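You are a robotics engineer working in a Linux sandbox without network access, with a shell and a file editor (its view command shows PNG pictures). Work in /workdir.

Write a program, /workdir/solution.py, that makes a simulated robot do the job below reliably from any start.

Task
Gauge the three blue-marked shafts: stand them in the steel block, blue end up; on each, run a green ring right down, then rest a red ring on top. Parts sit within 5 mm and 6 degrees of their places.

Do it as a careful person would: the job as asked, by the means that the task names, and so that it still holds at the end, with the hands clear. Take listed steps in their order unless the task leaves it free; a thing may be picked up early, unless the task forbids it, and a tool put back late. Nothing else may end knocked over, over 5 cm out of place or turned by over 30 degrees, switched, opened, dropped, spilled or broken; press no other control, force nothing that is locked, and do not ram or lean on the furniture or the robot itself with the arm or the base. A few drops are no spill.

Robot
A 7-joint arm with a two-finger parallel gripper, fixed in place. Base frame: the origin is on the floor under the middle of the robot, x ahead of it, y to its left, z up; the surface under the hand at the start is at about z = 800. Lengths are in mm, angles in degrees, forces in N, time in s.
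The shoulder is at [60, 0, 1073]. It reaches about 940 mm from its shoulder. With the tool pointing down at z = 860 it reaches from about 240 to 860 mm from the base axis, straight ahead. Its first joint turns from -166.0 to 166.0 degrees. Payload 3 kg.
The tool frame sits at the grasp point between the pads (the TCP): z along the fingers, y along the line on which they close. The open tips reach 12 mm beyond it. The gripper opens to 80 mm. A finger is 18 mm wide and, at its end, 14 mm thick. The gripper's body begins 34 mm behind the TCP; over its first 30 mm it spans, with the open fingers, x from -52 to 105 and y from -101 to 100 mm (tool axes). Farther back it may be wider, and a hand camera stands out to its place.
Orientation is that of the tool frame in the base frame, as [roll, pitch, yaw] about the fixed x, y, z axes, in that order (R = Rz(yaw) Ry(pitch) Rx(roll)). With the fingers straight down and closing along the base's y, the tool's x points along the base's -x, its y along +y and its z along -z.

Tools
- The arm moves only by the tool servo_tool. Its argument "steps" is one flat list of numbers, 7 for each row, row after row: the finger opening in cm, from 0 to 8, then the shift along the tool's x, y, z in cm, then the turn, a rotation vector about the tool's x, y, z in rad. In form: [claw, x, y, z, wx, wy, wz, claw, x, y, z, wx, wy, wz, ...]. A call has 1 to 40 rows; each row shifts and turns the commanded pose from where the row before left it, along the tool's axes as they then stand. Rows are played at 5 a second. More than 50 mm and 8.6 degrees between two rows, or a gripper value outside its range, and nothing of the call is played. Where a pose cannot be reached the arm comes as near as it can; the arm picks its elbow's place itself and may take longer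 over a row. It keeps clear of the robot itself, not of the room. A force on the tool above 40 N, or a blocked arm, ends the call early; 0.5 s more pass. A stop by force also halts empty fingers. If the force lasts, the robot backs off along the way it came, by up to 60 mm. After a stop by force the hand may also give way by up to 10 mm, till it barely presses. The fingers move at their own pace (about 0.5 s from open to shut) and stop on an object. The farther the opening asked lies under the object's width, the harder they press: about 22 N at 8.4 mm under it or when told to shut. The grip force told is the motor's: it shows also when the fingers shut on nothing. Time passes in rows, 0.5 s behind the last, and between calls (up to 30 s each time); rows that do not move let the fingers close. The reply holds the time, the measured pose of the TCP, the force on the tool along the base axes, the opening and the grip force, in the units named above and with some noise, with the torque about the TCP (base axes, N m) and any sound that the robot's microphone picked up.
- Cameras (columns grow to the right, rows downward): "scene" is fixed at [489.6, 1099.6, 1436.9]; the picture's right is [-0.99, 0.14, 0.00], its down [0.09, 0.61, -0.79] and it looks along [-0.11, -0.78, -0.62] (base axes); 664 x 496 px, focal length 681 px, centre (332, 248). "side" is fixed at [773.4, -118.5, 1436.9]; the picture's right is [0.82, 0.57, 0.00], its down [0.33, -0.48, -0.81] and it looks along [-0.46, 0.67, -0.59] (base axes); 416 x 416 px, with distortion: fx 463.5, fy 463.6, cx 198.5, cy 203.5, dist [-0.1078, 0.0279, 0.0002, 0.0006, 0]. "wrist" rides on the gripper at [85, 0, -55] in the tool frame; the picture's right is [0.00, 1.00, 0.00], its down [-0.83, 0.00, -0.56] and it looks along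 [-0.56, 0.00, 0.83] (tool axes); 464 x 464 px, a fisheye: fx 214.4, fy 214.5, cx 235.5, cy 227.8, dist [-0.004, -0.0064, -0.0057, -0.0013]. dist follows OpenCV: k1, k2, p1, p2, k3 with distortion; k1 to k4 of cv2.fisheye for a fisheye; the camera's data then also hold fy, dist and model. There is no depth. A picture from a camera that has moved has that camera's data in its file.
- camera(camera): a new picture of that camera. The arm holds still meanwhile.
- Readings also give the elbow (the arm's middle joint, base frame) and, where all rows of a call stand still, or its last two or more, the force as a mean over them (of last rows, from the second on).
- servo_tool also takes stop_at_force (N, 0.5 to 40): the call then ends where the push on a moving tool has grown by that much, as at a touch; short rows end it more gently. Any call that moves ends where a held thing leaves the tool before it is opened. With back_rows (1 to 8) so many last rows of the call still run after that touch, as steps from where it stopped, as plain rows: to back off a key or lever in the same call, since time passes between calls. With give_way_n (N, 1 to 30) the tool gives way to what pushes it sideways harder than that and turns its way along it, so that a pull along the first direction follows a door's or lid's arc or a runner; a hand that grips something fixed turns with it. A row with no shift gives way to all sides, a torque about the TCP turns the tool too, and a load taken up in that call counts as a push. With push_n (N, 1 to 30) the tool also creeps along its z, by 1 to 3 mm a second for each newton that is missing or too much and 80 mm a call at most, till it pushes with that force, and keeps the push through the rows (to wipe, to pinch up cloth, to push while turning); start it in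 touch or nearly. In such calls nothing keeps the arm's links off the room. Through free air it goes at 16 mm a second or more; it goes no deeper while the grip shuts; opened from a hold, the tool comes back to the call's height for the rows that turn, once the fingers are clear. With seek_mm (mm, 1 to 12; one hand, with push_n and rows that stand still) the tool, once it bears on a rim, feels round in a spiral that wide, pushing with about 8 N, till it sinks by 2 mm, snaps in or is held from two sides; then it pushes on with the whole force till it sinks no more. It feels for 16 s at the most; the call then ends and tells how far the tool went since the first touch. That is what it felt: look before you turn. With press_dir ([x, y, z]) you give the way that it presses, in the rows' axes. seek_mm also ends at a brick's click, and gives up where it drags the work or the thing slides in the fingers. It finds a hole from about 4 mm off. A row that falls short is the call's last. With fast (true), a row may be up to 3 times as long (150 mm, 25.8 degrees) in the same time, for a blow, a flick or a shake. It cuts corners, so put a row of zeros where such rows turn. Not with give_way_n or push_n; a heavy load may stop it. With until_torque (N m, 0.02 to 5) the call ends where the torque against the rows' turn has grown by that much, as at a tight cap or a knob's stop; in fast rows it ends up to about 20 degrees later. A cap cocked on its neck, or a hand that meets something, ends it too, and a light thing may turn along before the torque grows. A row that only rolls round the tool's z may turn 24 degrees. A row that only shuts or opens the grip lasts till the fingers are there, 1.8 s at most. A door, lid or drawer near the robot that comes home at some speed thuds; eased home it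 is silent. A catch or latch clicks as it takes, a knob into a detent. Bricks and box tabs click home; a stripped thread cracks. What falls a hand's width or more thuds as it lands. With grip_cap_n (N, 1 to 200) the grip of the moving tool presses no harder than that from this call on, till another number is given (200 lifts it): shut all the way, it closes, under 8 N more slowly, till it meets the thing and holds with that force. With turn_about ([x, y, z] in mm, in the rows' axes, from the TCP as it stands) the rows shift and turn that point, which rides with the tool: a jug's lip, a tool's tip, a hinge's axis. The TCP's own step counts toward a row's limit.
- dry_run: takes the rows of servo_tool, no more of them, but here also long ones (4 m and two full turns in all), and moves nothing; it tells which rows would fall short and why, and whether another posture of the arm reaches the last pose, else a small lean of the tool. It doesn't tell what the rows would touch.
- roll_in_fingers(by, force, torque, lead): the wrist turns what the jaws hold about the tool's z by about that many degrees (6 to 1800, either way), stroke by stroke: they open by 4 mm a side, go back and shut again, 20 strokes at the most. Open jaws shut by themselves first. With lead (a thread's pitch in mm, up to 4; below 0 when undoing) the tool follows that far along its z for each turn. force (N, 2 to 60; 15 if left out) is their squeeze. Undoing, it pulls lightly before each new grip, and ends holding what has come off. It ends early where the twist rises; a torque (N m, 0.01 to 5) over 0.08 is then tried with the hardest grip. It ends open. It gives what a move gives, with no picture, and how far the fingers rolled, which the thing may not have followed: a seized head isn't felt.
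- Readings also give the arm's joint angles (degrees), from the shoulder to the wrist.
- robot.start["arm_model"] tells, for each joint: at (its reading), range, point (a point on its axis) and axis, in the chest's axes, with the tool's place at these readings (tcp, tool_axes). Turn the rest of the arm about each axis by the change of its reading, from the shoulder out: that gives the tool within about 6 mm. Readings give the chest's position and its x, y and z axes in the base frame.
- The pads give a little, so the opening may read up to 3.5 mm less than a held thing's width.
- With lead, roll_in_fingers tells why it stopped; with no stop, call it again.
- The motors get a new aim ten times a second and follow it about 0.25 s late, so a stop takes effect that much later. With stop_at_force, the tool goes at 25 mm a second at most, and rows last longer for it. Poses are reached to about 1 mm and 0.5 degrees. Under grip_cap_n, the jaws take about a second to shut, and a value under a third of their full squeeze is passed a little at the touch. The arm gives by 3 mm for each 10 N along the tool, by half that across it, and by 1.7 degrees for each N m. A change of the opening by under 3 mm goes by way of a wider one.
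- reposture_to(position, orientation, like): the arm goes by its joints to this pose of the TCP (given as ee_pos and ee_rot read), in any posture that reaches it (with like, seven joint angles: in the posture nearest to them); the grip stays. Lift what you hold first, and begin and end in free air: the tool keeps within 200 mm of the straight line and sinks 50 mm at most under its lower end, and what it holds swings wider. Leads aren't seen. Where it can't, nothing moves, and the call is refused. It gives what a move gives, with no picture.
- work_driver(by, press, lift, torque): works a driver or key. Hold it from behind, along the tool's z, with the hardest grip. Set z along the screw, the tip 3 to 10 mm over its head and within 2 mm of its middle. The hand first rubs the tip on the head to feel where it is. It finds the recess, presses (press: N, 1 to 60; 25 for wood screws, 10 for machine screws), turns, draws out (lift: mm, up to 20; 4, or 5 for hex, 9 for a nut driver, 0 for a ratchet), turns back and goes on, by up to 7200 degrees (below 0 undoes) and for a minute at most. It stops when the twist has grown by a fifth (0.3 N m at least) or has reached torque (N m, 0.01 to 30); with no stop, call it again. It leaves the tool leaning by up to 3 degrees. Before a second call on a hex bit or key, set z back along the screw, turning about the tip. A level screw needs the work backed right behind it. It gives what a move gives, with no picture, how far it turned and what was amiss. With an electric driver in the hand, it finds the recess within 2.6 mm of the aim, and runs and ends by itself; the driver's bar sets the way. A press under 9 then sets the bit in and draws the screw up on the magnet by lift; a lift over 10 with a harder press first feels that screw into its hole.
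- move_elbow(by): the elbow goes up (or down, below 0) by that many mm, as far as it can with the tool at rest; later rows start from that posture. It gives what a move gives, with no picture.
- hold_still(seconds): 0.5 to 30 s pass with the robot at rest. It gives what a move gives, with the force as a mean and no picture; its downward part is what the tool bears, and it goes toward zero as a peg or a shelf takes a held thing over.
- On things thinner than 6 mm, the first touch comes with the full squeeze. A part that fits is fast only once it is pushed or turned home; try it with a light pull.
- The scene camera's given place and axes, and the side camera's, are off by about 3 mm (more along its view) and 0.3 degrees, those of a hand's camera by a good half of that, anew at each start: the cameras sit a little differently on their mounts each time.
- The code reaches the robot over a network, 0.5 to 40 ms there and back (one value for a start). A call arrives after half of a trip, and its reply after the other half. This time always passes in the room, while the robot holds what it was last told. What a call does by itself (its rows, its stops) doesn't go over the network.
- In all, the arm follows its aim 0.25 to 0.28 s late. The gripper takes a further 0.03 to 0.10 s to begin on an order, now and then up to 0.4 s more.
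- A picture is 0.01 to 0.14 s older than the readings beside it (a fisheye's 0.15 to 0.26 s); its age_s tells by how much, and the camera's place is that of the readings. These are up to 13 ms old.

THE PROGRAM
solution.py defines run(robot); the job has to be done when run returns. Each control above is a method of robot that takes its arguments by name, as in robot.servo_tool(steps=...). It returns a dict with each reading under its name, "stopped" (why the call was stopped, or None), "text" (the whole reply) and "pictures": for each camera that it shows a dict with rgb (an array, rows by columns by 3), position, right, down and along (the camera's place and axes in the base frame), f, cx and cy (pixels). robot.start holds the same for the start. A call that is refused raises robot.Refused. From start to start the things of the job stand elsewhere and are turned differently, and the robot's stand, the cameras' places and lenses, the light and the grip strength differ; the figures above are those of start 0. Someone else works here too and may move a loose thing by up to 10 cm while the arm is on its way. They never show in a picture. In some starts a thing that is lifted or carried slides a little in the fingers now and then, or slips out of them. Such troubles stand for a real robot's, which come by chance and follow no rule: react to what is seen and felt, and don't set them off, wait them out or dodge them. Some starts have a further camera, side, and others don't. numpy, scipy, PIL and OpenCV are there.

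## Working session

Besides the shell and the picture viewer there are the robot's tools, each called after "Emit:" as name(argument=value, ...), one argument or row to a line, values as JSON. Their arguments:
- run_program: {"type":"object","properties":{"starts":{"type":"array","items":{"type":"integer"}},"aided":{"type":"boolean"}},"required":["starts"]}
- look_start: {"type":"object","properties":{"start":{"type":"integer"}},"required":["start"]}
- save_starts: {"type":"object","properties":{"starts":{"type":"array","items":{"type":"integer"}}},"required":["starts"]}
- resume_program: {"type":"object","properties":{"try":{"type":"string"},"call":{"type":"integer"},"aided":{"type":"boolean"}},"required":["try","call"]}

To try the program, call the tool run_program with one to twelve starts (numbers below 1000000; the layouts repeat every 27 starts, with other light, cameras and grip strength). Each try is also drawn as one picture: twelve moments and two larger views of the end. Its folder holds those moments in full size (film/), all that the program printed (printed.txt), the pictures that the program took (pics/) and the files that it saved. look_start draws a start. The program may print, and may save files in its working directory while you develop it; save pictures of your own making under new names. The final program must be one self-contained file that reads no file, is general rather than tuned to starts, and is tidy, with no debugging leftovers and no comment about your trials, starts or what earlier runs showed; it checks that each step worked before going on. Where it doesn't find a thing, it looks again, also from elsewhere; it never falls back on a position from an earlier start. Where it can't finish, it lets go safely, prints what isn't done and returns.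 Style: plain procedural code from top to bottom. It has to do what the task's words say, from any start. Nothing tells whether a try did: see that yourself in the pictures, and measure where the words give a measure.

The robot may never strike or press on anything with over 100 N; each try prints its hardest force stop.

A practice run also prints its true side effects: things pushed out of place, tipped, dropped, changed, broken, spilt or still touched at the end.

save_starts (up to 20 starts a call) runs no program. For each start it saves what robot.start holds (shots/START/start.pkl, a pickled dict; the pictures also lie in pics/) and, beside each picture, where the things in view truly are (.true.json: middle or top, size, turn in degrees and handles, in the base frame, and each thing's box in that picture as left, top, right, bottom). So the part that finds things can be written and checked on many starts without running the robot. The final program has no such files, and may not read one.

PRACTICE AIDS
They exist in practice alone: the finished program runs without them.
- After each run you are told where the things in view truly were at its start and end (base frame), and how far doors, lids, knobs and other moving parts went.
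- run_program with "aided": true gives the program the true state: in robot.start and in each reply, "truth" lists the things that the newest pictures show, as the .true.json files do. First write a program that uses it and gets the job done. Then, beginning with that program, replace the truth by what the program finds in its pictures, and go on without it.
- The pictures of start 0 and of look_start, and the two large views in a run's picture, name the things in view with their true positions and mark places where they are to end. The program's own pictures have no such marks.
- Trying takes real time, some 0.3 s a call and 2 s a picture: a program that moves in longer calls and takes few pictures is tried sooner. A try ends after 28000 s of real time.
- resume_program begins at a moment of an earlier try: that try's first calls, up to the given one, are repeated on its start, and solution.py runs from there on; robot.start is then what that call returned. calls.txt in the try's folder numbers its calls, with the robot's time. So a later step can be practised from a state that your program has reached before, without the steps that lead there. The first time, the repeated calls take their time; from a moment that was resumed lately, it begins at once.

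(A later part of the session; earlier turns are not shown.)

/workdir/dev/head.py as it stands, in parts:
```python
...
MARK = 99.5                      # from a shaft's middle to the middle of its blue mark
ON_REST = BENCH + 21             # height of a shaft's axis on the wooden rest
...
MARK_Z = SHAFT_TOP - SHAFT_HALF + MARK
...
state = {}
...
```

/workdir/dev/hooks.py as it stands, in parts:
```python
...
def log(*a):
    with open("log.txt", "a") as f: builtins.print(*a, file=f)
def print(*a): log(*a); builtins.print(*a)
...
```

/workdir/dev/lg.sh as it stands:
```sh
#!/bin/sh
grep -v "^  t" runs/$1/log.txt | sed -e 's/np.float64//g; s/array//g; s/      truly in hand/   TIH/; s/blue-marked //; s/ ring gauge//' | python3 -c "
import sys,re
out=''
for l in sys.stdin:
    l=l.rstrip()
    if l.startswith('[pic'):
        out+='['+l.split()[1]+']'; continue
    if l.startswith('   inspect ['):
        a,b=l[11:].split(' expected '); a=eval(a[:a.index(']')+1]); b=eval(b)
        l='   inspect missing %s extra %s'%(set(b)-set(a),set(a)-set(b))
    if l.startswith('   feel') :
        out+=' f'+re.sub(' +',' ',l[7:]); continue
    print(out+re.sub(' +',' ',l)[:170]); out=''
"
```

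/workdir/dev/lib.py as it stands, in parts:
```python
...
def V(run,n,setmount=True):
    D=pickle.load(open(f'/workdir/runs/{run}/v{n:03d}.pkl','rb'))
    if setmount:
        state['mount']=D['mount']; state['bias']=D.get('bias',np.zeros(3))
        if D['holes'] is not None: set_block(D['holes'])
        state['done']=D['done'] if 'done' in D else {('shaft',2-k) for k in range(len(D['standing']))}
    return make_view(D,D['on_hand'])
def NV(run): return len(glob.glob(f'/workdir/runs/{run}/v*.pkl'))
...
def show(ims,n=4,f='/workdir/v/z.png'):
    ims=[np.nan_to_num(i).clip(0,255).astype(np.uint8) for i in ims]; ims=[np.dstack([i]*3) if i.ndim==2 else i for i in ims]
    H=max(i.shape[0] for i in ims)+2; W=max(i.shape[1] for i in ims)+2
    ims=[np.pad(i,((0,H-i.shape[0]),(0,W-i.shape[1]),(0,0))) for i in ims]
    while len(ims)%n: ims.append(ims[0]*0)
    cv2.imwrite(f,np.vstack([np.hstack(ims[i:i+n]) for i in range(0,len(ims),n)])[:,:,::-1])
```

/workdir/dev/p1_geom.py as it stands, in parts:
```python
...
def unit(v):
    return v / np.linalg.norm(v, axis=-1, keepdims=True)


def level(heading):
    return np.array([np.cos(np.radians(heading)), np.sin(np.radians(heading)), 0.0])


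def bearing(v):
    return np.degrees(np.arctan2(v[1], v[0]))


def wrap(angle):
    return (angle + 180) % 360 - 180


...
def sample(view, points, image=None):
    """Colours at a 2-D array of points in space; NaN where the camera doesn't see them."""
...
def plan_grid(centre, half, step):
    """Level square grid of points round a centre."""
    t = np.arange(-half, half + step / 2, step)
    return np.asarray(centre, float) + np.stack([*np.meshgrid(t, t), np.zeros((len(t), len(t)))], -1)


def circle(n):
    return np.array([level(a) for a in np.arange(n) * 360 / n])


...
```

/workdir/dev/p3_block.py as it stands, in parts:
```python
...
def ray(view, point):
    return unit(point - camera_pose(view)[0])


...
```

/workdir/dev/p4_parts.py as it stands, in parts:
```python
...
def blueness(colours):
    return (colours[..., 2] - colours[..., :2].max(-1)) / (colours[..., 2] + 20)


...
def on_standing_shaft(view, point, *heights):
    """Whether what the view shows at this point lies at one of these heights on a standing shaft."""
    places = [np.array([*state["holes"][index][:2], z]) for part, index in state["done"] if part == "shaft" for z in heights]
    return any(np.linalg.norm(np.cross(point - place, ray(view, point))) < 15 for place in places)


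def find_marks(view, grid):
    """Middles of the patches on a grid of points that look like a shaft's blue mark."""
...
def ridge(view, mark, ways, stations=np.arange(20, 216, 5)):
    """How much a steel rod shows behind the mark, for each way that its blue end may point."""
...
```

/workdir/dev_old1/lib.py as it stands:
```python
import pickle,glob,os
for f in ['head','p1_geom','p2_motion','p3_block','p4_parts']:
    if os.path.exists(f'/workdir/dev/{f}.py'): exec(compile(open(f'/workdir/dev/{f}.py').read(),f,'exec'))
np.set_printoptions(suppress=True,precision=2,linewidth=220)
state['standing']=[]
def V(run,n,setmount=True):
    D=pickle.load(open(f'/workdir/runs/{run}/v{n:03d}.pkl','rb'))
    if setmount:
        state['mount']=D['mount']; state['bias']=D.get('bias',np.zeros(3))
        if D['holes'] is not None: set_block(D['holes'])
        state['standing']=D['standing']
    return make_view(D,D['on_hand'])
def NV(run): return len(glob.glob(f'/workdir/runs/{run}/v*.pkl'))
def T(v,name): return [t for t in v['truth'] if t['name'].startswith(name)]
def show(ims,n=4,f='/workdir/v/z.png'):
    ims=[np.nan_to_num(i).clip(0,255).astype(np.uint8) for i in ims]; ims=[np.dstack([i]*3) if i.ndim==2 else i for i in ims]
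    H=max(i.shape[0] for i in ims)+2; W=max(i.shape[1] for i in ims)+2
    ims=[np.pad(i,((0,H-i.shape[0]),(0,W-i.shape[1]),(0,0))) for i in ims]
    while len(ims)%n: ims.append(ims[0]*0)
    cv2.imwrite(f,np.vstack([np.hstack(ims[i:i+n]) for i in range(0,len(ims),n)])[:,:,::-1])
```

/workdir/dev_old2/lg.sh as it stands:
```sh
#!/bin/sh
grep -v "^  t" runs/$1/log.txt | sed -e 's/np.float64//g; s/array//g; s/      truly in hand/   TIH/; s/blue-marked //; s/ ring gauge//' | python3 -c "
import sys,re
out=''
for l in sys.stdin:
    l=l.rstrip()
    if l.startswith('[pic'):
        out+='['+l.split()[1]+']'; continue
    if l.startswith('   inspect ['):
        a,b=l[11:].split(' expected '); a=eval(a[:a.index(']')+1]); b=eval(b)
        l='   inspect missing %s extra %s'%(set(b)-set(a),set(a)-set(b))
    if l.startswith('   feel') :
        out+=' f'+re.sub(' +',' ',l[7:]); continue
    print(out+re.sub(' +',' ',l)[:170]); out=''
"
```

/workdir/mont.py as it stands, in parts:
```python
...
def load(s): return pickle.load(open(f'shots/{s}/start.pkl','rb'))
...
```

Emit:
run_program(
  starts=[1070,20077,300081,4082,55083,777084],
  aided=false,
)

```text
start 1070: the program ran to its end; ended at 606 s after 249 calls; force stops 0; side effects: none; picture: runs/033_start1070/film.png
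truly, at the start (base frame, mm): blue-marked shaft middle [518.0, -58.0, 821.0], turned -86.0 degrees; blue-marked shaft middle [558.0, -57.0, 821.0], turned -86.0 degrees; blue-marked shaft middle [598.0, -56.0, 821.0], turned -86.0 degrees; green ring gauge middle [692.0, 93.0, 805.0], turned 177.0 degrees; green ring gauge middle [616.0, 129.0, 805.0], turned 132.0 degrees; green ring gauge middle [676.0, 182.0, 805.0], turned 72.0 degrees; red ring gauge middle [714.0, -229.0, 805.0], turned 167.0 degrees; red ring gauge middle [657.0, -270.0, 805.0], turned 12.0 degrees; red ring gauge middle [589.0, -310.0, 805.0], turned -136.0 degrees
truly, at the end (base frame, mm): blue-marked shaft middle [698.0, -136.0, 933.0], turned 169.0 degrees; blue-marked shaft middle [698.0, -80.0, 933.0], turned 53.0 degrees; blue-marked shaft middle [698.0, -24.0, 933.0], turned -45.0 degrees; green ring gauge middle [698.0, -136.0, 843.0], turned -121.0 degrees; green ring gauge middle [698.0, -80.0, 843.0], turned 120.0 degrees; green ring gauge middle [698.0, -24.0, 843.0], turned -20.0 degrees; red ring gauge middle [698.0, -24.0, 1051.0], turned 150.0 degrees; red ring gauge middle [698.0, -135.0, 1050.0], turned 54.0 degrees; red ring gauge middle [698.0, -80.0, 1051.0], turned -108.0 degrees; long shaft rest middle [560.0, -57.0, 811.0], turned -86.0 degrees; gauge block middle [698.0, -80.0, 819.0], turned -90.0 degrees; reject crate middle [870.0, 10.0, 837.0], turned -90.0 degrees; idle roller middle [822.0, -310.0, 850.0], turned to 0.0 degrees (shut 0.0, open 360.0); power key of the roller stand middle [792.0, -310.0, 821.0], slid to -0.0 (shut 0.0, open 2.0); notched comb middle [675.0, 223.0, 811.0], turned -90.0 degrees; driven roller middle [848.0, -310.0, 850.0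], turned to 0.0 degrees (shut 0.0, open 360.0)
truly, parts that move: idle roller turns from 0 (shut) to 360 (open) degrees: 0 at the start, 0 to 0 on the way, 0 at the end; power key of the roller stand slides from 0 (shut) to 2 (open) mm: -0 at the start, -0 to -0 on the way, -0 at the end; right bench drawer slides from 0 (shut) to 340 (open) mm: 0 at the start, 0 to 0 on the way, 0 at the end; driven roller turns from 0 (shut) to 360 (open) degrees: 0 at the start, 0 to 0 on the way, 0 at the end

start 20077: the program ran to its end; ended at 545 s after 241 calls; force stops 0; side effects: none; picture: runs/033_start20077/film.png
truly, at the start (base frame, mm): blue-marked shaft middle [501.0, 390.0, 821.0], turned -45.0 degrees; blue-marked shaft middle [530.0, 417.0, 821.0], turned -45.0 degrees; blue-marked shaft middle [560.0, 444.0, 821.0], turned -45.0 degrees; green ring gauge middle [427.0, 661.0, 805.0], turned -176.0 degrees; green ring gauge middle [433.0, 573.0, 805.0], turned -155.0 degrees; green ring gauge middle [329.0, 583.0, 805.0], turned -97.0 degrees; red ring gauge middle [651.0, 235.0, 805.0], turned -136.0 degrees; red ring gauge middle [822.0, 348.0, 805.0], turned -61.0 degrees; red ring gauge middle [755.0, 338.0, 805.0], turned -53.0 degrees; long shaft rest middle [530.0, 417.0, 811.0], turned -45.0 degrees
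truly, at the end (base frame, mm): blue-marked shaft middle [660.0, 468.0, 933.0], turned -154.0 degrees; blue-marked shaft middle [621.0, 508.0, 933.0], turned 130.0 degrees; blue-marked shaft middle [581.0, 547.0, 933.0], turned 168.0 degrees; green ring gauge middle [621.0, 508.0, 843.0], turned 150.0 degrees; green ring gauge middle [660.0, 468.0, 843.0], turned -120.0 degrees; green ring gauge middle [581.0, 548.0, 843.0], turned -155.0 degrees; red ring gauge middle [621.0, 508.0, 1050.0], turned -111.0 degrees; red ring gauge middle [660.0, 469.0, 1050.0], turned -25.0 degrees; red ring gauge middle [582.0, 548.0, 1050.0], turned -50.0 degrees; long shaft rest middle [531.0, 418.0, 811.0], turned -45.0 degrees; gauge block middle [621.0, 508.0, 819.0], turned -45.0 degrees; reject crate middle [679.0, 693.0, 837.0], turned -45.0 degrees; idle roller middle [871.0, 432.0, 850.0], turned to 0.0 degrees (shut 0.0, open 360.0); power key of the roller stand middle [850.0, 412.0, 821.0], slid to -0.0 (shut 0.0, open 2.0); notched comb middle [390.0, 706.0, 811.0], turned -45.0 degrees; driven roller middle [890.0, 451.0, 850.0], turned to 0.0 degrees (shut 0.0, open 360.0)
truly, parts that move: idle roller turns from 0 (shut) to 360 (open) degrees: 0 at the start, 0 to 0 on the way, 0 at the end; power key of the roller stand slides from 0 (shut) to 2 (open) mm: -0 at the start, -0 to -0 on the way, -0 at the end; right bench drawer slides from 0 (shut) to 340 (open) mm: 0 at the start, 0 to 0 on the way, 0 at the end; driven roller turns from 0 (shut) to 360 (open) degrees: 0 at the start, 0 to 0 on the way, 0 at the end; digital scale tare button slides from 0 (shut) to 2 (open) mm: -0 at the start, -0 to -0 on the way, -0 at the end

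start 300081: the program ran to its end; ended at 645 s after 264 calls; force stops 0; side effects: none; picture: runs/033_start300081/film.png
truly, at the start (base frame, mm): blue-marked shaft middle [357.0, 449.0, 821.0], turned -40.0 degrees; blue-marked shaft middle [384.0, 478.0, 821.0], turned -40.0 degrees; blue-marked shaft middle [412.0, 508.0, 821.0], turned -40.0 degrees; green ring gauge middle [353.0, 666.0, 805.0], turned 143.0 degrees; green ring gauge middle [298.0, 644.0, 805.0], turned 131.0 degrees; green ring gauge middle [266.0, 699.0, 805.0], turned -107.0 degrees; red ring gauge middle [581.0, 473.0, 805.0], turned 105.0 degrees; red ring gauge middle [667.0, 429.0, 805.0], turned -85.0 degrees; red ring gauge middle [599.0, 325.0, 805.0], turned -63.0 degrees; stiff lot tag middle [95.0, 746.0, 834.0], turned -45.0 degrees; tag stand middle [95.0, 746.0, 810.0], turned -45.0 degrees; long shaft rest middle [384.0, 478.0, 811.0], turned -40.0 degrees; notched comb middle [249.0, 777.0, 811.0], turned -45.0 degrees; notched comb middle [215.0, 803.0, 811.0], turned -45.0 degrees; notched comb middle [188.0, 837.0, 811.0], turned -45.0 degrees; notched comb middle [154.0, 864.0, 811.0], turned -45.0 degrees
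truly, at the end (base frame, mm): blue-marked shaft middle [479.0, 579.0, 933.0], turned -16.0 degrees; blue-marked shaft middle [440.0, 618.0, 933.0], turned 58.0 degrees; blue-marked shaft middle [413.0, 509.0, 821.0], turned -40.0 degrees; green ring gauge middle [479.0, 579.0, 843.0], turned 180.0 degrees; green ring gauge middle [440.0, 618.0, 843.0], turned 85.0 degrees; green ring gauge middle [266.0, 699.0, 805.0], turned -107.0 degrees; red ring gauge middle [671.0, 355.0, 805.0], turned 79.0 degrees; red ring gauge middle [479.0, 579.0, 1050.0], turned -74.0 degrees; red ring gauge middle [439.0, 618.0, 1050.0], turned -66.0 degrees; long shaft rest middle [385.0, 479.0, 811.0], turned -40.0 degrees; gauge block middle [479.0, 579.0, 819.0], turned -45.0 degrees; notched comb middle [249.0, 777.0, 811.0], turned -45.0 degrees; reject crate middle [537.0, 764.0, 837.0], turned -45.0 degrees; notched comb middle [215.0, 803.0, 811.0], turned -45.0 degrees; stiff lot tag middle [95.0, 746.0, 834.0], turned -45.0 degrees; tag stand middle [95.0, 746.0, 810.0], turned -45.0 degrees
truly, parts that move: idle roller turns from 0 (shut) to 360 (open) degrees: 0 at the start, 0 to 0 on the way, 0 at the end; power key of the roller stand slides from 0 (shut) to 2 (open) mm: -0 at the start, -0 to -0 on the way, -0 at the end; driven roller turns from 0 (shut) to 360 (open) degrees: 0 at the start, 0 to 0 on the way, 0 at the end; digital scale tare button slides from 0 (shut) to 2 (open) mm: -0 at the start, -0 to -0 on the way, -0 at the end; right bench drawer slides from 0 (shut) to 340 (open) mm: 0 at the start, 0 to 0 on the way, 0 at the end
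Setback: something is in the way of the hand
Setback: something is in the way of the hand
Setback: a move was cut short
Setback: something is in the way of the hand
Setback: something is in the way of the hand
Setback: something is in the way of the hand
Not done: shaft at the right hole
Not done: green ring at the right hole
Not done: red ring at the right hole

start 4082: the program ran to its end; ended at 550 s after 235 calls; force stops 0; side effects: none; picture: runs/033_start4082/film.png
truly, at the start (base frame, mm): blue-marked shaft middle [477.0, 330.0, 821.0], turned -45.0 degrees; blue-marked shaft middle [507.0, 357.0, 821.0], turned -45.0 degrees; blue-marked shaft middle [537.0, 384.0, 821.0], turned -45.0 degrees; green ring gauge middle [426.0, 512.0, 805.0], turned -168.0 degrees; green ring gauge middle [727.0, 259.0, 805.0], turned 13.0 degrees; green ring gauge middle [484.0, 593.0, 805.0], turned -149.0 degrees; red ring gauge middle [652.0, 231.0, 805.0], turned -113.0 degrees; red ring gauge middle [728.0, 165.0, 805.0], turned 108.0 degrees; red ring gauge middle [743.0, 332.0, 805.0], turned -87.0 degrees; long shaft rest middle [507.0, 357.0, 811.0], turned -45.0 degrees; gauge block middle [621.0, 437.0, 819.0], turned -45.0 degrees
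truly, at the end (base frame, mm): blue-marked shaft middle [660.0, 397.0, 933.0], turned -154.0 degrees; blue-marked shaft middle [621.0, 437.0, 933.0], turned 140.0 degrees; blue-marked shaft middle [581.0, 477.0, 933.0], turned -86.0 degrees; green ring gauge middle [621.0, 437.0, 843.0], turned 180.0 degrees; green ring gauge middle [581.0, 477.0, 843.0], turned 2.0 degrees; green ring gauge middle [660.0, 397.0, 843.0], turned -115.0 degrees; red ring gauge middle [660.0, 397.0, 1051.0], turned -69.0 degrees; red ring gauge middle [581.0, 477.0, 1050.0], turned 131.0 degrees; red ring gauge middle [621.0, 437.0, 1051.0], turned -57.0 degrees; long shaft rest middle [510.0, 360.0, 811.0], turned -45.0 degrees; gauge block middle [621.0, 437.0, 819.0], turned -45.0 degrees; reject crate middle [679.0, 622.0, 837.0], turned -45.0 degrees; idle roller middle [871.0, 362.0, 850.0], turned to 0.0 degrees (shut 0.0, open 360.0); power key of the roller stand middle [850.0, 341.0, 821.0], slid to -0.0 (shut 0.0, open 2.0); notched comb middle [390.0, 635.0, 811.0], turned -45.0 degrees; driven roller middle [890.0, 381.0, 850.0], turned to 0.0 degrees (shut 0.0, open 360.0)
truly, parts that move: idle roller turns from 0 (shut) to 360 (open) degrees: 0 at the start, 0 to 0 on the way, 0 at the end; power key of the roller stand slides from 0 (shut) to 2 (open) mm: -0 at the start, -0 to -0 on the way, -0 at the end; driven roller turns from 0 (shut) to 360 (open) degrees: 0 at the start, 0 to 0 on the way, 0 at the end; right bench drawer slides from 0 (shut) to 340 (open) mm: 0 at the start, 0 to 0 on the way, 0 at the end

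start 55083: the program ran to its end; ended at 500 s after 214 calls; force stops 0; side effects: none; picture: runs/033_start55083/film.png
truly, at the start (base frame, mm): blue-marked shaft middle [357.0, 449.0, 821.0], turned -40.0 degrees; blue-marked shaft middle [384.0, 478.0, 821.0], turned -40.0 degrees; blue-marked shaft middle [412.0, 508.0, 821.0], turned -40.0 degrees; green ring gauge middle [353.0, 666.0, 805.0], turned 143.0 degrees; green ring gauge middle [298.0, 644.0, 805.0], turned 131.0 degrees; green ring gauge middle [266.0, 699.0, 805.0], turned -107.0 degrees; red ring gauge middle [581.0, 473.0, 805.0], turned 105.0 degrees; red ring gauge middle [667.0, 429.0, 805.0], turned -85.0 degrees; red ring gauge middle [599.0, 325.0, 805.0], turned -63.0 degrees; long shaft rest middle [384.0, 478.0, 811.0], turned -40.0 degrees
truly, at the end (base frame, mm): blue-marked shaft middle [519.0, 539.0, 933.0], turned 31.0 degrees; blue-marked shaft middle [479.0, 579.0, 933.0], turned 78.0 degrees; blue-marked shaft middle [440.0, 618.0, 933.0], turned 91.0 degrees; green ring gauge middle [519.0, 539.0, 843.0], turned -145.0 degrees; green ring gauge middle [479.0, 579.0, 843.0], turned 120.0 degrees; green ring gauge middle [439.0, 618.0, 843.0], turned -154.0 degrees; red ring gauge middle [518.0, 539.0, 1050.0], turned 100.0 degrees; red ring gauge middle [479.0, 578.0, 1050.0], turned -103.0 degrees; red ring gauge middle [440.0, 619.0, 1051.0], turned -66.0 degrees; long shaft rest middle [385.0, 478.0, 811.0], turned -40.0 degrees; gauge block middle [479.0, 579.0, 819.0], turned -45.0 degrees; reject crate middle [537.0, 764.0, 837.0], turned -45.0 degrees; idle roller middle [729.0, 503.0, 850.0], turned to 0.0 degrees (shut 0.0, open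 360.0); power key of the roller stand middle [708.0, 483.0, 821.0], slid to -0.0 (shut 0.0, open 2.0); notched comb middle [249.0, 777.0, 811.0], turned -45.0 degrees; driven roller middle [748.0, 522.0, 850.0], turned to 0.0 degrees (shut 0.0, open 360.0)
truly, parts that move: idle roller turns from 0 (shut) to 360 (open) degrees: 0 at the start, 0 to 0 on the way, 0 at the end; power key of the roller stand slides from 0 (shut) to 2 (open) mm: -0 at the start, -0 to -0 on the way, -0 at the end; driven roller turns from 0 (shut) to 360 (open) degrees: 0 at the start, 0 to 0 on the way, 0 at the end; right bench drawer slides from 0 (shut) to 340 (open) mm: 0 at the start, 0 to 0 on the way, 0 at the end

start 777084: the program ran to its end; ended at 493 s after 226 calls; force stops 0; side effects: none; picture: runs/033_start777084/film.png
truly, at the start (base frame, mm): blue-marked shaft middle [487.0, 466.0, 821.0], turned -46.0 degrees; blue-marked shaft middle [517.0, 493.0, 821.0], turned -46.0 degrees; blue-marked shaft middle [548.0, 519.0, 821.0], turned -46.0 degrees; green ring gauge middle [422.0, 670.0, 805.0], turned -125.0 degrees; green ring gauge middle [337.0, 676.0, 805.0], turned 64.0 degrees; green ring gauge middle [352.0, 592.0, 805.0], turned -89.0 degrees; red ring gauge middle [762.0, 361.0, 805.0], turned -151.0 degrees; red ring gauge middle [719.0, 511.0, 805.0], turned 20.0 degrees; red ring gauge middle [573.0, 384.0, 805.0], turned 169.0 degrees; top tool cabinet drawer middle [395.0, -254.0, 841.0], slid to 0.0 (shut 0.0, open 375.0)
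truly, at the end (base frame, mm): blue-marked shaft middle [625.0, 574.0, 933.0], turned -177.0 degrees; blue-marked shaft middle [585.0, 614.0, 933.0], turned 97.0 degrees; blue-marked shaft middle [546.0, 653.0, 933.0], turned 90.0 degrees; green ring gauge middle [625.0, 574.0, 843.0], turned -105.0 degrees; green ring gauge middle [546.0, 653.0, 843.0], turned 15.0 degrees; green ring gauge middle [585.0, 614.0, 843.0], turned -104.0 degrees; red ring gauge middle [586.0, 614.0, 1051.0], turned -121.0 degrees; red ring gauge middle [546.0, 653.0, 1050.0], turned -30.0 degrees; red ring gauge middle [625.0, 574.0, 1050.0], turned 130.0 degrees; long shaft rest middle [518.0, 494.0, 811.0], turned -46.0 degrees; gauge block middle [585.0, 614.0, 819.0], turned -45.0 degrees; reject crate middle [643.0, 799.0, 837.0], turned -45.0 degrees; idle roller middle [835.0, 538.0, 850.0], turned to 0.0 degrees (shut 0.0, open 360.0); power key of the roller stand middle [815.0, 518.0, 821.0], slid to -0.0 (shut 0.0, open 2.0); notched comb middle [355.0, 812.0, 811.0], turned -45.0 degrees; driven roller middle [855.0, 558.0, 850.0], turned to 0.0 degrees (shut 0.0, open 360.0)
truly, parts that move: top tool cabinet drawer slides from 0 (shut) to 375 (open) mm: 0 at the start, 0 to 0 on the way, 0 at the end; power key of the roller stand slides from 0 (shut) to 2 (open) mm: -0 at the start, -0 to -0 on the way, -0 at the end; idle roller turns from 0 (shut) to 360 (open) degrees: 0 at the start, 0 to 0 on the way, 0 at the end; driven roller turns from 0 (shut) to 360 (open) degrees: 0 at the start, 0 to 0 on the way, 0 at the end; right bench drawer slides from 0 (shut) to 340 (open) mm: 0 at the start, 0 to 0 on the way, 0 at the end
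```

```bash
cd /workdir; python3 dev/odd.py '033*'; sh dev/lg.sh 033_start300081 | head -50; grep -n "" runs/033_start300081/log.txt | sed -n '45,100p' | cut -c1-230
```

```text
033_start1070 s2:3 s1:1 s0T:5 g0:3 g1:1 g2:2 r0:1 r1:1 r2:1 | ease 2 aside 1 costs [0, 0, 0, 4, 0, 0, 0] let [33, 34, 30]
033_start20077 s2:2 s1:2 s0:3 g0:1 g1:2 g2:1 r0:1 r1:1 r2:4 | ease 0 aside 1 costs [0, 0, 0, 0, 4, 0, 0] let [33, 31, 31]
033_start300081 s2:1 s1:2 s0:0 s0:0 s0:0 s0:0 s0:0 s0:0 g1:1 g2:2 r1:1 r2:1 | ease 2 aside 2 costs [0, 0, 0, 0, 0, 0] let [35, 35]
      t270 c110 follow<lower_to<take<pick_shaft [412.9 509.4 884. 140.6 -33.6] gap 24.5 [71, 30, -9, 105, -34, 56, -54] stopped in row 3: the force on the tool changed by as much a 
     Setback: something is in the way of the hand
      t299 c121 follow<lower_to<take<pick_shaft [412.4 509.5 874.3 140.4 -33.6] gap 24.0 [74, 32, -12, 105, -32, 54, -55] stopped in row 5: the force on the tool changed by as much a 
     Setback: something is in the way of the hand
      t329 c132 follow<glide<travel<pick_shaft [410.6 510.9 894. 140.8 -33.6] gap 23.9 [76, 30, -14, 105, -31, 56, -56] stopped in row 4: the force on the tool changed by as much a 
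     Setback: a move was cut short
      t357 c143 follow<lower_to<take<pick_shaft [414.1 508.9 891.1 140.5 -33.8] gap 23.9 [78, 31, -17, 105, -29, 55, -57] stopped in row 2: the force on the tool changed by as much a 
     Setback: something is in the way of the hand
033_start4082 s2:1 s1:1 s0:1 g0:1 g1:1 g2:1 r0:1 r1:1 r2:1 | ease 2 aside 1 costs [0, 0, 0, 0, 0, 0, 0] let [34, 34, 34]
033_start55083 s2:1 s1:1 s0:1 g0:2 g1:1 g2:1 r0:1 r1:1 r2:1 | ease 1 aside 0 costs [0, 0, 0, 0, 0, 0] let [35, 35, 35]
033_start777084 s2:1 s1:2 s0:2 g0:1 g1:1 g2:1 r0:1 r1:1 r2:1 | ease 0 aside 0 costs [0, 0, 0, 1, 0, 8] let [32, 32, 30]
[0][1][2][3][4][5][6] near [352.73 664.87 805. ] (([351.93, 664.77, 814.24, 7.05, 5. ]), (0.64)) (([352.73, 664.87, 813.5 , 47.05, 0. ]), (0.12))
 near [297.73 642.87 805. ] (([301.23, 644.15, 816.28, 20.15, -27. ]), (30.640372526164036)) (([301.23, 644.15, 816.28, 20.15, -27. ]), (14.781694838146656))
[7][8] ring [298.04 644.37 809.83] 0.22569887798255223
 ring grasp [298.07 644.48 813.5 65.18 0. ] 0.0
[9][10] set aside [518.73 346.87 813.5 33.77 0. ] [(0.0), (0.0), (16.530435313760407)] [[518.7340808087738, 346.86526808129474, 805.0], [230.73408080877385, 622.8652680812947, 8
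[11] near [579.73 472.87 805. ] (([579.73, 472.87, 813.5 , 4.2 , 0. ]), (15.520406596218285)) (([579.73, 472.87, 813.5 , 4.2 , 0. ]), (0.28))
[12][13] ring [580.58 473.58 809.81] 0.020013831104948372
 ring grasp [580.66 473.65 813.5 39.2 0. ] 0.0
[14][15] set aside [670.73 354.87 813.5 12.88 0. ] [(0.12), (0.0), (15.476944552632501)] [[670.7340808087738, 354.86526808129474, 805.0], [538.7340808087738, 278.86526808129474, 
[16][17] inspect missing set() extra set() {0, 1, 2} {}
== step shaft 2
[18][19] shaft [309. 541.95 822.44] 0.19493514769378567 [140.06 0.12] 0.67948174
[20][21][22] f [ 0.06 0.44 826.24] depth [ -0.15 1.12 -30.25]
[23] inspect missing set() extra set() {0, 1} {}
== step shaft 1
[24][25] shaft [281.09 513.29 821.17] 0.0711876625994626 [140.12 -0. ] 0.6512877
[26][27][28] f [ -0.45 1.12 838.34] f [ 0.27 0.2 827.34] depth [ 0.17 -0.2 -29.76]
[29] inspect missing set() extra set() {0} {}
== step shaft 0
[30][31][32] shaft [337.24 572.98 821.35] 0.09646687720013704 [140.02 -0.76] 0.5116834
[33]Setback: something is in the way of the hand
[34] inspect missing set() extra set() {0} {}
== step shaft 0
[35][36] shaft [337.29 572.18 822.4 ] 0.14071588692697776 [140.34 1.1 ] 0.5042523
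[37]Setback: something is in the way of the hand
[38] inspect missing set() extra set() {0} {}
== step shaft 0
[39][40][41] shaft [337.77 572.06 822.41] 0.03175403555742245 [140.54 1.56] 0.52526176
Setback: a move was cut short
[42] inspect missing set() extra set() {0} {}
== step shaft 0
[43][44] shaft [337.36 572.34 822.6 ] 0.13707400476039241 [140.4 0.38] 0.51670045
[45]Setback: something is in the way of the hand
[46] inspect missing set() extra set() {0} {}
== step shaft 0
[47][48] shaft [337.17 572.67 822.01] 0.05372257983175235 [140.26 0.1 ] 0.5126126
[49]Setback: something is in the way of the hand
[50] inspect missing set() extra set() {0} {}
== step shaft 0
[51][52][53] shaft [337.53 572.18 822.42] 0.009291689162380167 [140.36 0.3 ] 0.5110875
[54]Setback: something is in the way of the hand
[55] inspect missing set() extra set() {0} {}
== step green 1
[56][57] ring [352.78 666.18 809.94] 0.01657138812416845
 ring grasp [353. 666.19 813.5 17.08 0. ] 0.3655740935249785
[58][59][60] f [ 0.69 0.42 1037.7 ] let go at [ 0.33 0.91 35.81]
[61][62] inspect missing set() extra set() {0} {}
== step green 2
[63][64] ring [518.15 348.45 808.21] 0.007519144736204039
 ring grasp [517.79 348.2 813.5 33.92 0. ] 0.0
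45:[pic 13 wrist measure_ring]
46:   ring [580.58 473.58 809.81] 0.020013831104948372
47:   ring grasp [580.66 473.65 813.5   39.2    0.  ] 0.0
48:  t114 c39 follow<glide<travel<take_ring [580.7 473.  913.5  39.1   0. ] F [0.6, 0.8, -0.2] gap 41.8 [60, 39, -22, 88, 16, 55, -6]  
49:[pic 14 wrist take_ring]
50:  t118 c41 follow<lower_to<take<take_ring [580.8 473.7 827.5  39.1   0. ] F [-0.3, 0.3, -0.1] gap 41.8 [58, 46, -19, 88, 18, 48, -7]  
51:  t120 c42 shift<lower_to<take<take_ring [581.2 473.5 812.9  39.1   0. ] F [-1.3, 0.3, 0.9] gap 41.8 [57, 48, -18, 87, 19, 47, -7]  
52:  t122 c43 shift<set_fingers<take<take_ring [581.4 473.4 812.9  39.1   0. ] F [-0.6, 0.9, 0.6] gap 31.0 [57, 48, -18, 87, 19, 46, -7]  
53:[pic 15 wrist take]
54:  t124 c45 follow<lift<take_ring<make_room [581.2 472.4 883.9  39.1   0. ] F [1.1, -1.1, -1.1] gap 31.0 [59, 41, -21, 88, 17, 53, -6]  
55:   set aside [670.73 354.87 813.5   12.88   0.  ] [np.float64(0.12), np.float64(0.0), np.float64(15.476944552632501)] [[670.7340808087738, 354.86526808129474, 805.0], [538.7340808087738, 278.86526808129474, 805.0], [314.7340808
56:  t130 c46 follow<glide<set_aside<make_room [579.9 472.8 922.9  39.1   0. ] F [0.5, 0.6, 0.0] gap 31.0 [60, 38, -22, 88, 16, 56, -5]  
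57:  t132 c47 follow<glide<travel<set_aside [671.5 353.4 920.3  13.   -0. ] F [-0.9, -0.4, -0.7] gap 31.0 [52, 40, -28, 87, 22, 57, 5]  
58:  t136 c48 follow<lower_to<set_aside<make_room [671.3 356.2 829.7  13.   -0. ] F [0.8, 0.1, -0.3] gap 31.0 [50, 48, -24, 87, 24, 49, 3]  
59:  t138 c49 shift<lower_to<set_aside<make_room [671.2 355.4 816.2  13.   -0. ] F [0.6, 0.9, -0.4] gap 31.0 [49, 49, -24, 86, 24, 48, 3]  
60:  t140 c50 shift<set_fingers<set_aside<make_room [671.2 355.4 816.3  13.   -0. ] F [0.3, 0.7, 0.4] gap 41.9 [49, 49, -24, 86, 24, 48, 3]  
61:  t141 c51 follow<rise<set_aside<make_room [670.8 354.6 836.4  13.    0.2] F [0.1, -0.7, 0.4] gap 41.9 [50, 47, -25, 87, 23, 50, 4]  
62:  t144 c52 follow<glide<rise<set_aside [ 672.7  354.9 1093.7   12.9   -0.3] F [-0.4, 0.4, -0.7] gap 41.9 [52, 33, -31, 72, 17, 79, 8]  
63:  t150 c53 shift<ease_arm<make_room [ 672.4  354.9 1205.8   12.9   -0.3] F [-0.9, -0.4, 0.6] gap 41.9 [45, 37, -29, 47, 17, 98, 10]  
64:  t152 c54 ease_arm<make_room<_run_code [ 371.9  472.6 1204.9   45.1    0.3] F [-0.1, -0.8, -0.8] gap 41.9 [59, 0, -2, 98, 0, 81, 11]  
65:  t155 c55 follow<glide<travel<lookout [ 386.1  485.6 1010.3   45.    -0.2] F [-1.0, 0.0, -0.4] gap 79.9 [57, 9, -1, 115, 0, 55, 10]  
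66:[pic 16 wrist lookout]
67:  t158 c57 follow<glide<travel<lookout [ 395.3  494.8 1094.    45.    -0.3] F [0.2, 0.8, 1.3] gap 79.9 [56, 7, 0, 105, 0, 67, 10]  
68:[pic 17 wrist lookout]
69:   inspect missing set() extra set() {0, 1, 2} {}
70:== step shaft 2
71:  t163 c59 follow<glide<travel<measure_shaft [298.2 460.1 940.5 139.9 -20.1] F [0.0, -0.7, 0.1] gap 79.9 [58, 8, 9, 127, -26, 53, -54]  
72:[pic 18 wrist measure_shaft]
73:  t165 c61 follow<glide<travel<measure_shaft [342.2 514.1 941.3 140.3 -20.1] F [-1.0, -0.9, -0.3] gap 79.9 [57, 18, 8, 113, -26, 57, -57]  
74:[pic 19 wrist measure_shaft]
75:   shaft [309.   541.95 822.44] 0.19493514769378567 [140.06   0.12] 0.67948174
76:  t168 c63 follow<glide<travel<pick_shaft [385.3 478.  890.2 140.2 -33.7] F [0.2, -0.2, -0.4] gap 23.8 [60, 24, 3, 113, -41, 58, -48]  
77:[pic 20 wrist pick_shaft]
78:  t171 c65 follow<lower_to<take<pick_shaft [385.5 477.4 836.8 140.1 -33.9] F [0.2, -0.7, 0.5] gap 23.8 [60, 30, 3, 112, -43, 54, -44]  
79:  t173 c66 shift<lower_to<take<pick_shaft [383.3 479.  822.3 140.1 -33.9] F [1.5, 0.3, 0.8] gap 23.8 [60, 32, 2, 112, -44, 53, -43]  
80:  t174 c67 shift<set_fingers<take<pick_shaft [383.3 479.  822.3 140.1 -33.9] F [-0.1, 0.6, 0.6] gap 9.6 [60, 32, 2, 112, -44, 53, -43]  
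81:[pic 21 wrist take]
82:  t177 c69 follow<lift<pick_shaft<stand_shaft [383.2 479.7 893.2 140.2 -33.9] F [0.0, 0.3, -0.5] gap 9.6 [59, 24, 4, 113, -41, 59, -48]  
83:  t185 c70 follow<glide<stand_shaft<gauge_shafts [ 439.4  616.6 1003.1   94.9   55.7] F [-0.3, 0.4, -1.9] gap 9.6 [42, 24, 15, 105, 82, 26, -111]  
84:[pic 22 wrist stand_shaft]
85:  t187 c72 shift<stand_shaft<gauge_shafts [440.4 616.6 970.8  95.   55.7] F [0.8, -0.8, -1.4] gap 9.6 [41, 28, 16, 104, 86, 25, -116]  
86:  t191 c73 shift<work_down<seat_shaft<stand_shaft [439.  618.  952.6  94.8  55.9] F [0.5, -0.7, -1.7] gap 9.6 [41, 30, 17, 104, 88, 25, -119]  
87:   feel [  0.06   0.44 826.24]
88:  t194 c74 shift<seat_shaft<stand_shaft<gauge_shafts [438.6 618.  934.1  94.9  56.2] F [-0.2, 0.0, 3.2] gap 9.6 [41, 32, 17, 103, 91, 24, -123]  
89:   depth [ -0.15   1.12 -30.25]
90:  t196 c75 shift<set_fingers<stand_shaft<gauge_shafts [438.6 618.  934.1  94.8  56.2] F [0.1, -1.1, -0.5] gap 33.3 [41, 32, 17, 103, 91, 24, -123]  
91:  t200 c76 follow<rise<stand_shaft<gauge_shafts [ 447.5  529.7 1023.1   95.    19.7] F [-0.5, 0.2, -0.4] gap 33.3 [53, 15, -1, 110, 21, 42, -57]  
92:  t201 c77 follow<glide<rise<stand_shaft [ 445.4  527.8 1095.3   94.7   19.7] F [-0.8, -0.9, -0.7] gap 33.3 [52, 10, -1, 106, 17, 50, -53]  
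93:  t204 c78 follow<glide<travel<lookout [ 393.6  494.5 1093.7   45.1   -0. ] F [1.1, 0.1, -0.2] gap 79.7 [59, 7, -3, 105, 0, 66, 10]  
94:[pic 23 wrist lookout]
95:   inspect missing set() extra set() {0, 1} {}
96:== step shaft 1
97:  t209 c80 follow<glide<travel<measure_shaft [271.2 428.8 940.4 139.9 -20.2] F [0.3, 0.3, 0.7] gap 79.7 [62, 3, 6, 135, -25, 51, -53]  
98:[pic 24 wrist measure_shaft]
99:  t211 c82 follow<glide<travel<measure_shaft [315.9 483.4 940.6 139.8 -19.7] F [-0.5, 0.6, -1.0] gap 79.7 [65, 12, 1, 121, -23, 53, -57]  
100:[pic 25 wrist measure_shaft]
```

```bash
cd /workdir; python3 - <<'E'
exec(open('dev/lib.py').read())
ims=[]
for n in (16,17,23,29,30):
    v=V('033_start300081',n); print(n,v['who']); 
    g=plan_grid([*state['holes'][1][:2],ON_REST],480,1.0)
    print([(m.round(),round(ridge(v,m,circle(360)).max(),2)) for m in find_marks(v,g)])
    g=plan_grid([350,520,ON_REST],120,0.5); s=sample(v,g)
    ims+= [s, blueness(s)*600]
show(ims[::2][:3]+ims[1::2][:3],3)
E
```

```text
16 lookout
[(array([281., 513., 821.]), np.float32(0.26)), (array([309., 542., 821.]), np.float32(0.23)), (array([336., 571., 821.]), np.float32(0.17)), (array([ 509., 1056.,  821.]), np.float32(0.08))]
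17 lookout
[(array([282., 512., 821.]), np.float32(0.24)), (array([309., 542., 821.]), np.float32(0.23)), (array([336., 571., 821.]), np.float32(0.11)), (array([ 587., 1053.,  821.]), np.float32(0.01))]
23 lookout
[(array([282., 512., 821.]), np.float32(0.22)), (array([337., 570., 821.]), np.float32(0.1)), (array([ 586., 1052.,  821.]), np.float32(0.02))]
29 lookout
[(array([346., 234., 821.]), np.float32(0.01)), (array([338., 572., 821.]), np.float32(0.11)), (array([813., 923., 821.]), np.float32(0.02)), (array([ 586., 1052.,  821.]), np.float32(0.01))]
30 lookout
[(array([337., 573., 821.]), np.float32(0.18)), (array([ 284., 1043.,  821.]), np.float32(0.07)), (array([ 268., 1055.,  821.]), np.float32(0.07)), (array([ 352., 1056.,  821.]), np.float32(0.03))]
```

View /workdir/v/z.png

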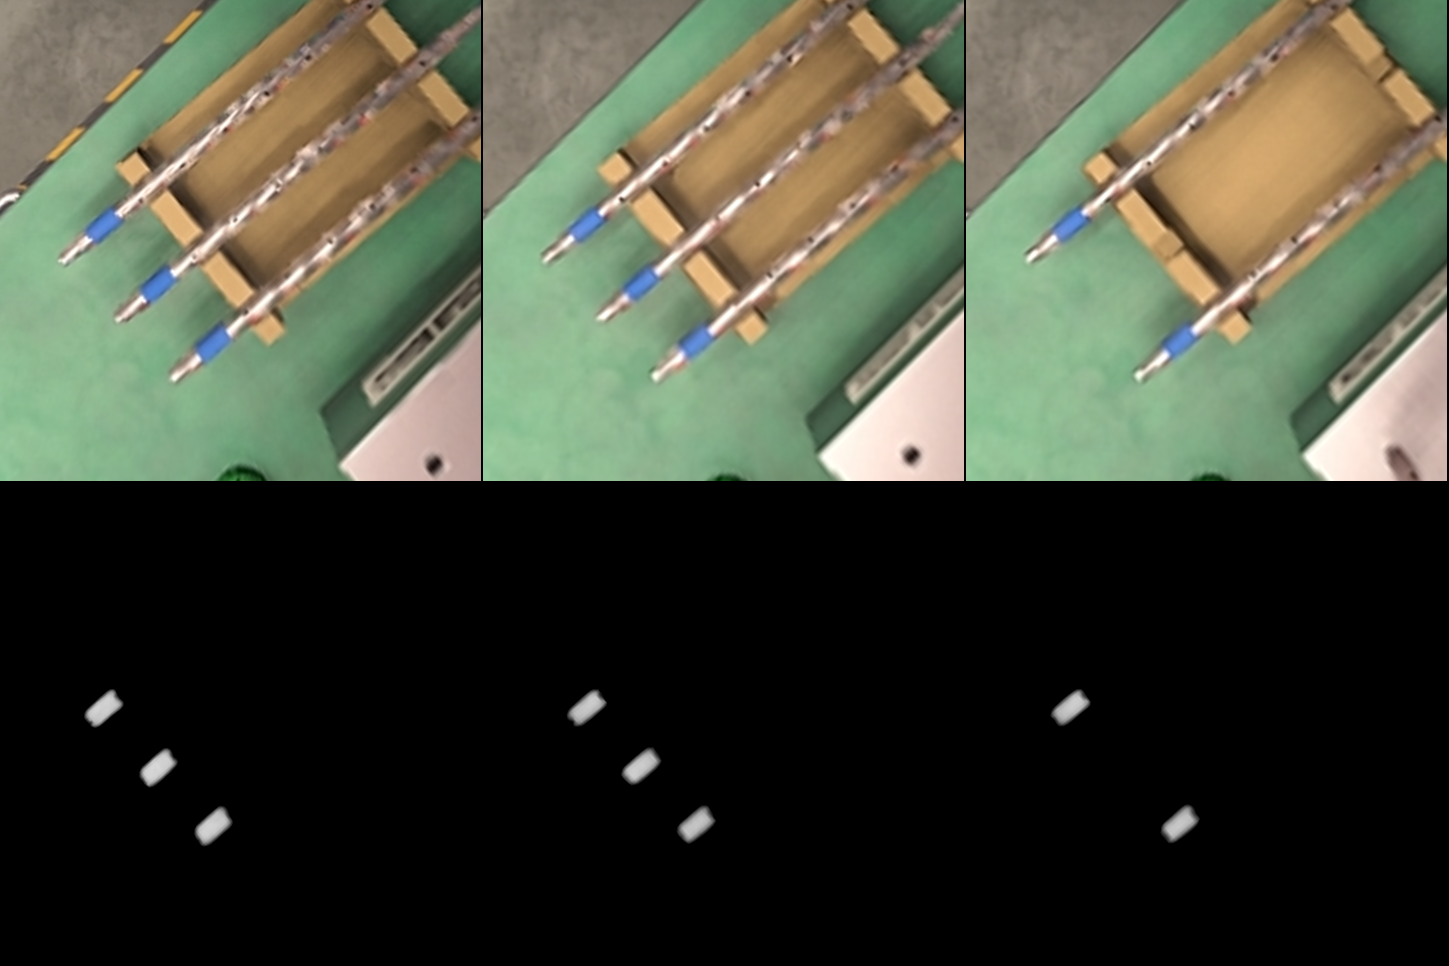

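```bash
cd /workdir; cat > dev/t_moved.py <<'E'
import pickle,glob,os,sys,numpy as np
for run in sorted(r for a in sys.argv[1:] for r in glob.glob('/workdir/runs/'+a)):
    known={}; out=[]
    for f in sorted(glob.glob(run+'/v*.pkl')):
        D=pickle.load(open(f,'rb'))
        for t in D.get('truth') or []:
            c=np.array(t['centre'],float); k=known.setdefault(t['name'],[])
            if c[2]>830 and ('ring' in t['name'] or 'marked' in t['name']): continue
            if not any(np.linalg.norm(c-o)<6 for o in k):
                k.append(c); lim=3 if ('ring' in t['name'] or 'marked' in t['name']) else 4 if 'comb' in t['name'] else 1
                if len(k)>lim: out.append((os.path.basename(f)[1:4],D['who'],t['name'][:14],c.astype(int).tolist(),int(np.linalg.norm(c[:2]-D['p'][:2]))))
    n=open(run+'/log.txt').read().count('set aside') if os.path.exists(run+'/log.txt') else 0
    print(os.path.basename(run),'aside',n,out[:6])
E
python3 dev/t_moved.py '017*' '02[089]*' '03[012]*'
```

```text
017_start34 aside 0 []
017_start44 aside 0 []
017_start51 aside 0 []
017_start59 aside 0 []
020_start2 aside 0 []
020_start34 aside 2 [('015', 'lookout', 'red ring gauge', [663, 277, 805], 281), ('022', 'lookout', 'red ring gauge', [628, 209, 805], 276)]
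020_start44 aside 1 [('066', 'lookout', 'red ring gauge', [686, -324, 805], 266)]
020_start51 aside 0 []
028_start2 aside 0 []
028_start44 aside 0 []
028_start51 aside 0 []
029_start2 aside 0 []
029_start44 aside 0 []
029_start51 aside 0 []
030_start60 aside 2 [('015', 'lookout', 'red ring gauge', [725, 205, 805], 290), ('074', 'lookout', 'green ring gau', [384, 608, 805], 249)]
030_start61 aside 2 [('011', 'lookout', 'red ring gauge', [263, 413, 805], 140), ('020', 'lookout', 'red ring gauge', [691, 241, 805], 320)]
030_start62 aside 0 []
030_start63 aside 1 [('011', 'lookout', 'red ring gauge', [530, 358, 805], 194)]
030_start64 aside 0 []
030_start65 aside 0 []
030_start66 aside 1 [('021', 'lookout', 'red ring gauge', [637, 405, 805], 244)]
030_start67 aside 0 []
031_start60 aside 2 [('011', 'lookout', 'green ring gau', [384, 609, 805], 253), ('019', 'lookout', 'red ring gauge', [730, 201, 805], 298)]
031_start62 aside 1 [('011', 'lookout', 'red ring gauge', [729, 268, 805], 260)]
031_start65 aside 1 [('011', 'lookout', 'green ring gau', [394, 551, 805], 283)]
031_start66 aside 2 [('011', 'lookout', 'green ring gau', [241, 705, 805], 257), ('016', 'lookout', 'red ring gauge', [638, 407, 805], 244)]
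032_start68 aside 2 [('011', 'lookout', 'red ring gauge', [610, 291, 805], 198), ('016', 'lookout', 'green ring gau', [338, 580, 805], 201)]
032_start69 aside 1 [('011', 'lookout', 'green ring gau', [378, 526, 805], 246)]
032_start70 aside 0 []
032_start71 aside 1 [('011', 'lookout', 'red ring gauge', [674, -348, 805], 289)]
032_start72 aside 2 [('011', 'lookout', 'green ring gau', [307, 668, 805], 245), ('016', 'lookout', 'green ring gau', [207, 652, 805], 293)]
032_start73 aside 0 []
032_start74 aside 2 [('011', 'lookout', 'green ring gau', [408, 623, 805], 239), ('016', 'lookout', 'red ring gauge', [632, 280, 805], 171)]
032_start75 aside 1 [('011', 'lookout', 'red ring gauge', [616, 371, 805], 277)]
032_start76 aside 1 [('011', 'lookout', 'red ring gauge', [650, 410, 805], 254)]
032_start77 aside 1 [('015', 'lookout', 'red ring gauge', [547, 246, 805], 185)]
032_start79 aside 2 [('011', 'lookout', 'red ring gauge', [693, 307, 805], 259), ('016', 'lookout', 'red ring gauge', [623, 283, 805], 213)]
032_start80 aside 2 [('011', 'lookout', 'red ring gauge', [188, 566, 805], 251), ('016', 'lookout', 'red ring gauge', [579, 272, 805], 249)]
```

```bash
cd /workdir; cat > dev/t_ridge.py <<'E'
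exec(open('/workdir/dev/lib.py').read())
import sys
from multiprocessing import Pool
def ridges(view, mark, ways, stations=np.arange(20, 216, 5)):
    axis = mark - ways[:, None] * stations[:, None]
    across = unit(np.cross(ways[:, None], ray(view, axis)))
    img=view['img']; out=[]
    lanes = np.array([sample(view, axis + t * across) for t in (-8, -3.5, -1.2, 1.2, 3.5, 8)])
    mn=lanes.min(-1); body=mn[1:5].mean(0)
    a=np.nan_to_num(((body - np.maximum(mn[0], mn[5])) / (body + 20)).clip(-0.1, 0.4)).mean(1)
    g=(lanes.min(-1)+10)/(lanes.max(-1)+10); body=g[1:5].mean(0)
    b=np.nan_to_num((body - np.maximum(g[0], g[5])).clip(-0.1, 0.4)).mean(1)
    return a,b,(a+b)/2
def one(run):
    out=[]
    for n in range(NV(run)):
        v=V(run,n)
        if v['who'] in('lookout',) and v['on_hand'] and len(v['done'])<3:
            ts=[t for t in v['truth'] or [] if 'marked' in t['name'] and t['centre'][2]<830]
            for m in find_marks(v,plan_grid([*state['holes'][1][:2],ON_REST],480,1.0)):
                if on_standing_shaft(v,m,MARK_Z): continue
                S=ridges(v,m,circle(360))
                t=[t for t in ts if abs(np.linalg.norm(m-t['centre'])-MARK)<5 and abs(np.cross(unit(m-t['centre']),level(t['yaw']))[2])<0.06]
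                out.append((run,n,bool(t) if v['truth'] else None,[s.max() for s in S],[wrap(s.argmax()-bearing(m-t[0]['centre'])) if t else 0 for s in S]))
    return out
runs=sorted(os.path.basename(r) for a in sys.argv[1:] for r in glob.glob('/workdir/runs/'+a))
with Pool(2) as P: R=sum(P.map(one,runs),[])
for lab in (True,False):
    A=np.array([r[3] for r in R if r[2] is lab]); print(lab,len(A)); print(np.percentile(A,[0,1,5,50,95,99,100],axis=0).T)
print(np.abs([r[4] for r in R if r[2]]).max(0))
print([(r[0][-6:],r[1],np.round(r[3],2).tolist()) for r in R if r[2] is None and '300081' in r[0] and max(r[3])>0.06][:14])
E
time python3 dev/t_ridge.py '03[012]*' '033*81' '028*'
```

```text
True 338
[[0.18 0.21 0.27 0.36 0.38 0.39 0.39]
 [0.1  0.11 0.13 0.22 0.26 0.28 0.29]
 [0.15 0.18 0.22 0.29 0.32 0.33 0.33]]
False 205
[[-0.02 -0.01  0.    0.02  0.08  0.1   0.1 ]
 [-0.01 -0.01 -0.01  0.01  0.03  0.04  0.05]
 [-0.01 -0.01 -0.01  0.01  0.03  0.05  0.05]]
[1.31 1.31 1.31]
[('300081', 6, [0.27000001072883606, 0.20000000298023224, 0.23000000417232513]), ('300081', 6, [0.23000000417232513, 0.17000000178813934, 0.20000000298023224]), ('300081', 6, [0.20000000298023224, 0.09000000357627869, 0.14000000059604645]), ('300081', 11, [0.27000001072883606, 0.20000000298023224, 0.23999999463558197]), ('300081', 11, [0.25, 0.18000000715255737, 0.20999999344348907]), ('300081', 11, [0.1899999976158142, 0.07999999821186066, 0.12999999523162842]), ('300081', 16, [0.25999999046325684, 0.20000000298023224, 0.23000000417232513]), ('300081', 16, [0.23000000417232513, 0.18000000715255737, 0.20000000298023224]), ('300081', 16, [0.17000000178813934, 0.07999999821186066, 0.11999999731779099]), ('300081', 16, [0.07999999821186066, 0.029999999329447746, 0.029999999329447746]), ('300081', 17, [0.23999999463558197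, 0.18000000715255737, 0.20999999344348907]), ('300081', 17, [0.23000000417232513, 0.17000000178813934, 0.20000000298023224]), ('300081', 17, [0.10999999940395355, 0.15000000596046448, 0.12999999523162842]), ('300081', 23, [0.2199999988079071, 0.18000000715255737, 0.20000000298023224])]
real	0m57.887s
user	1m33.522s
sys	0m7.826s
```

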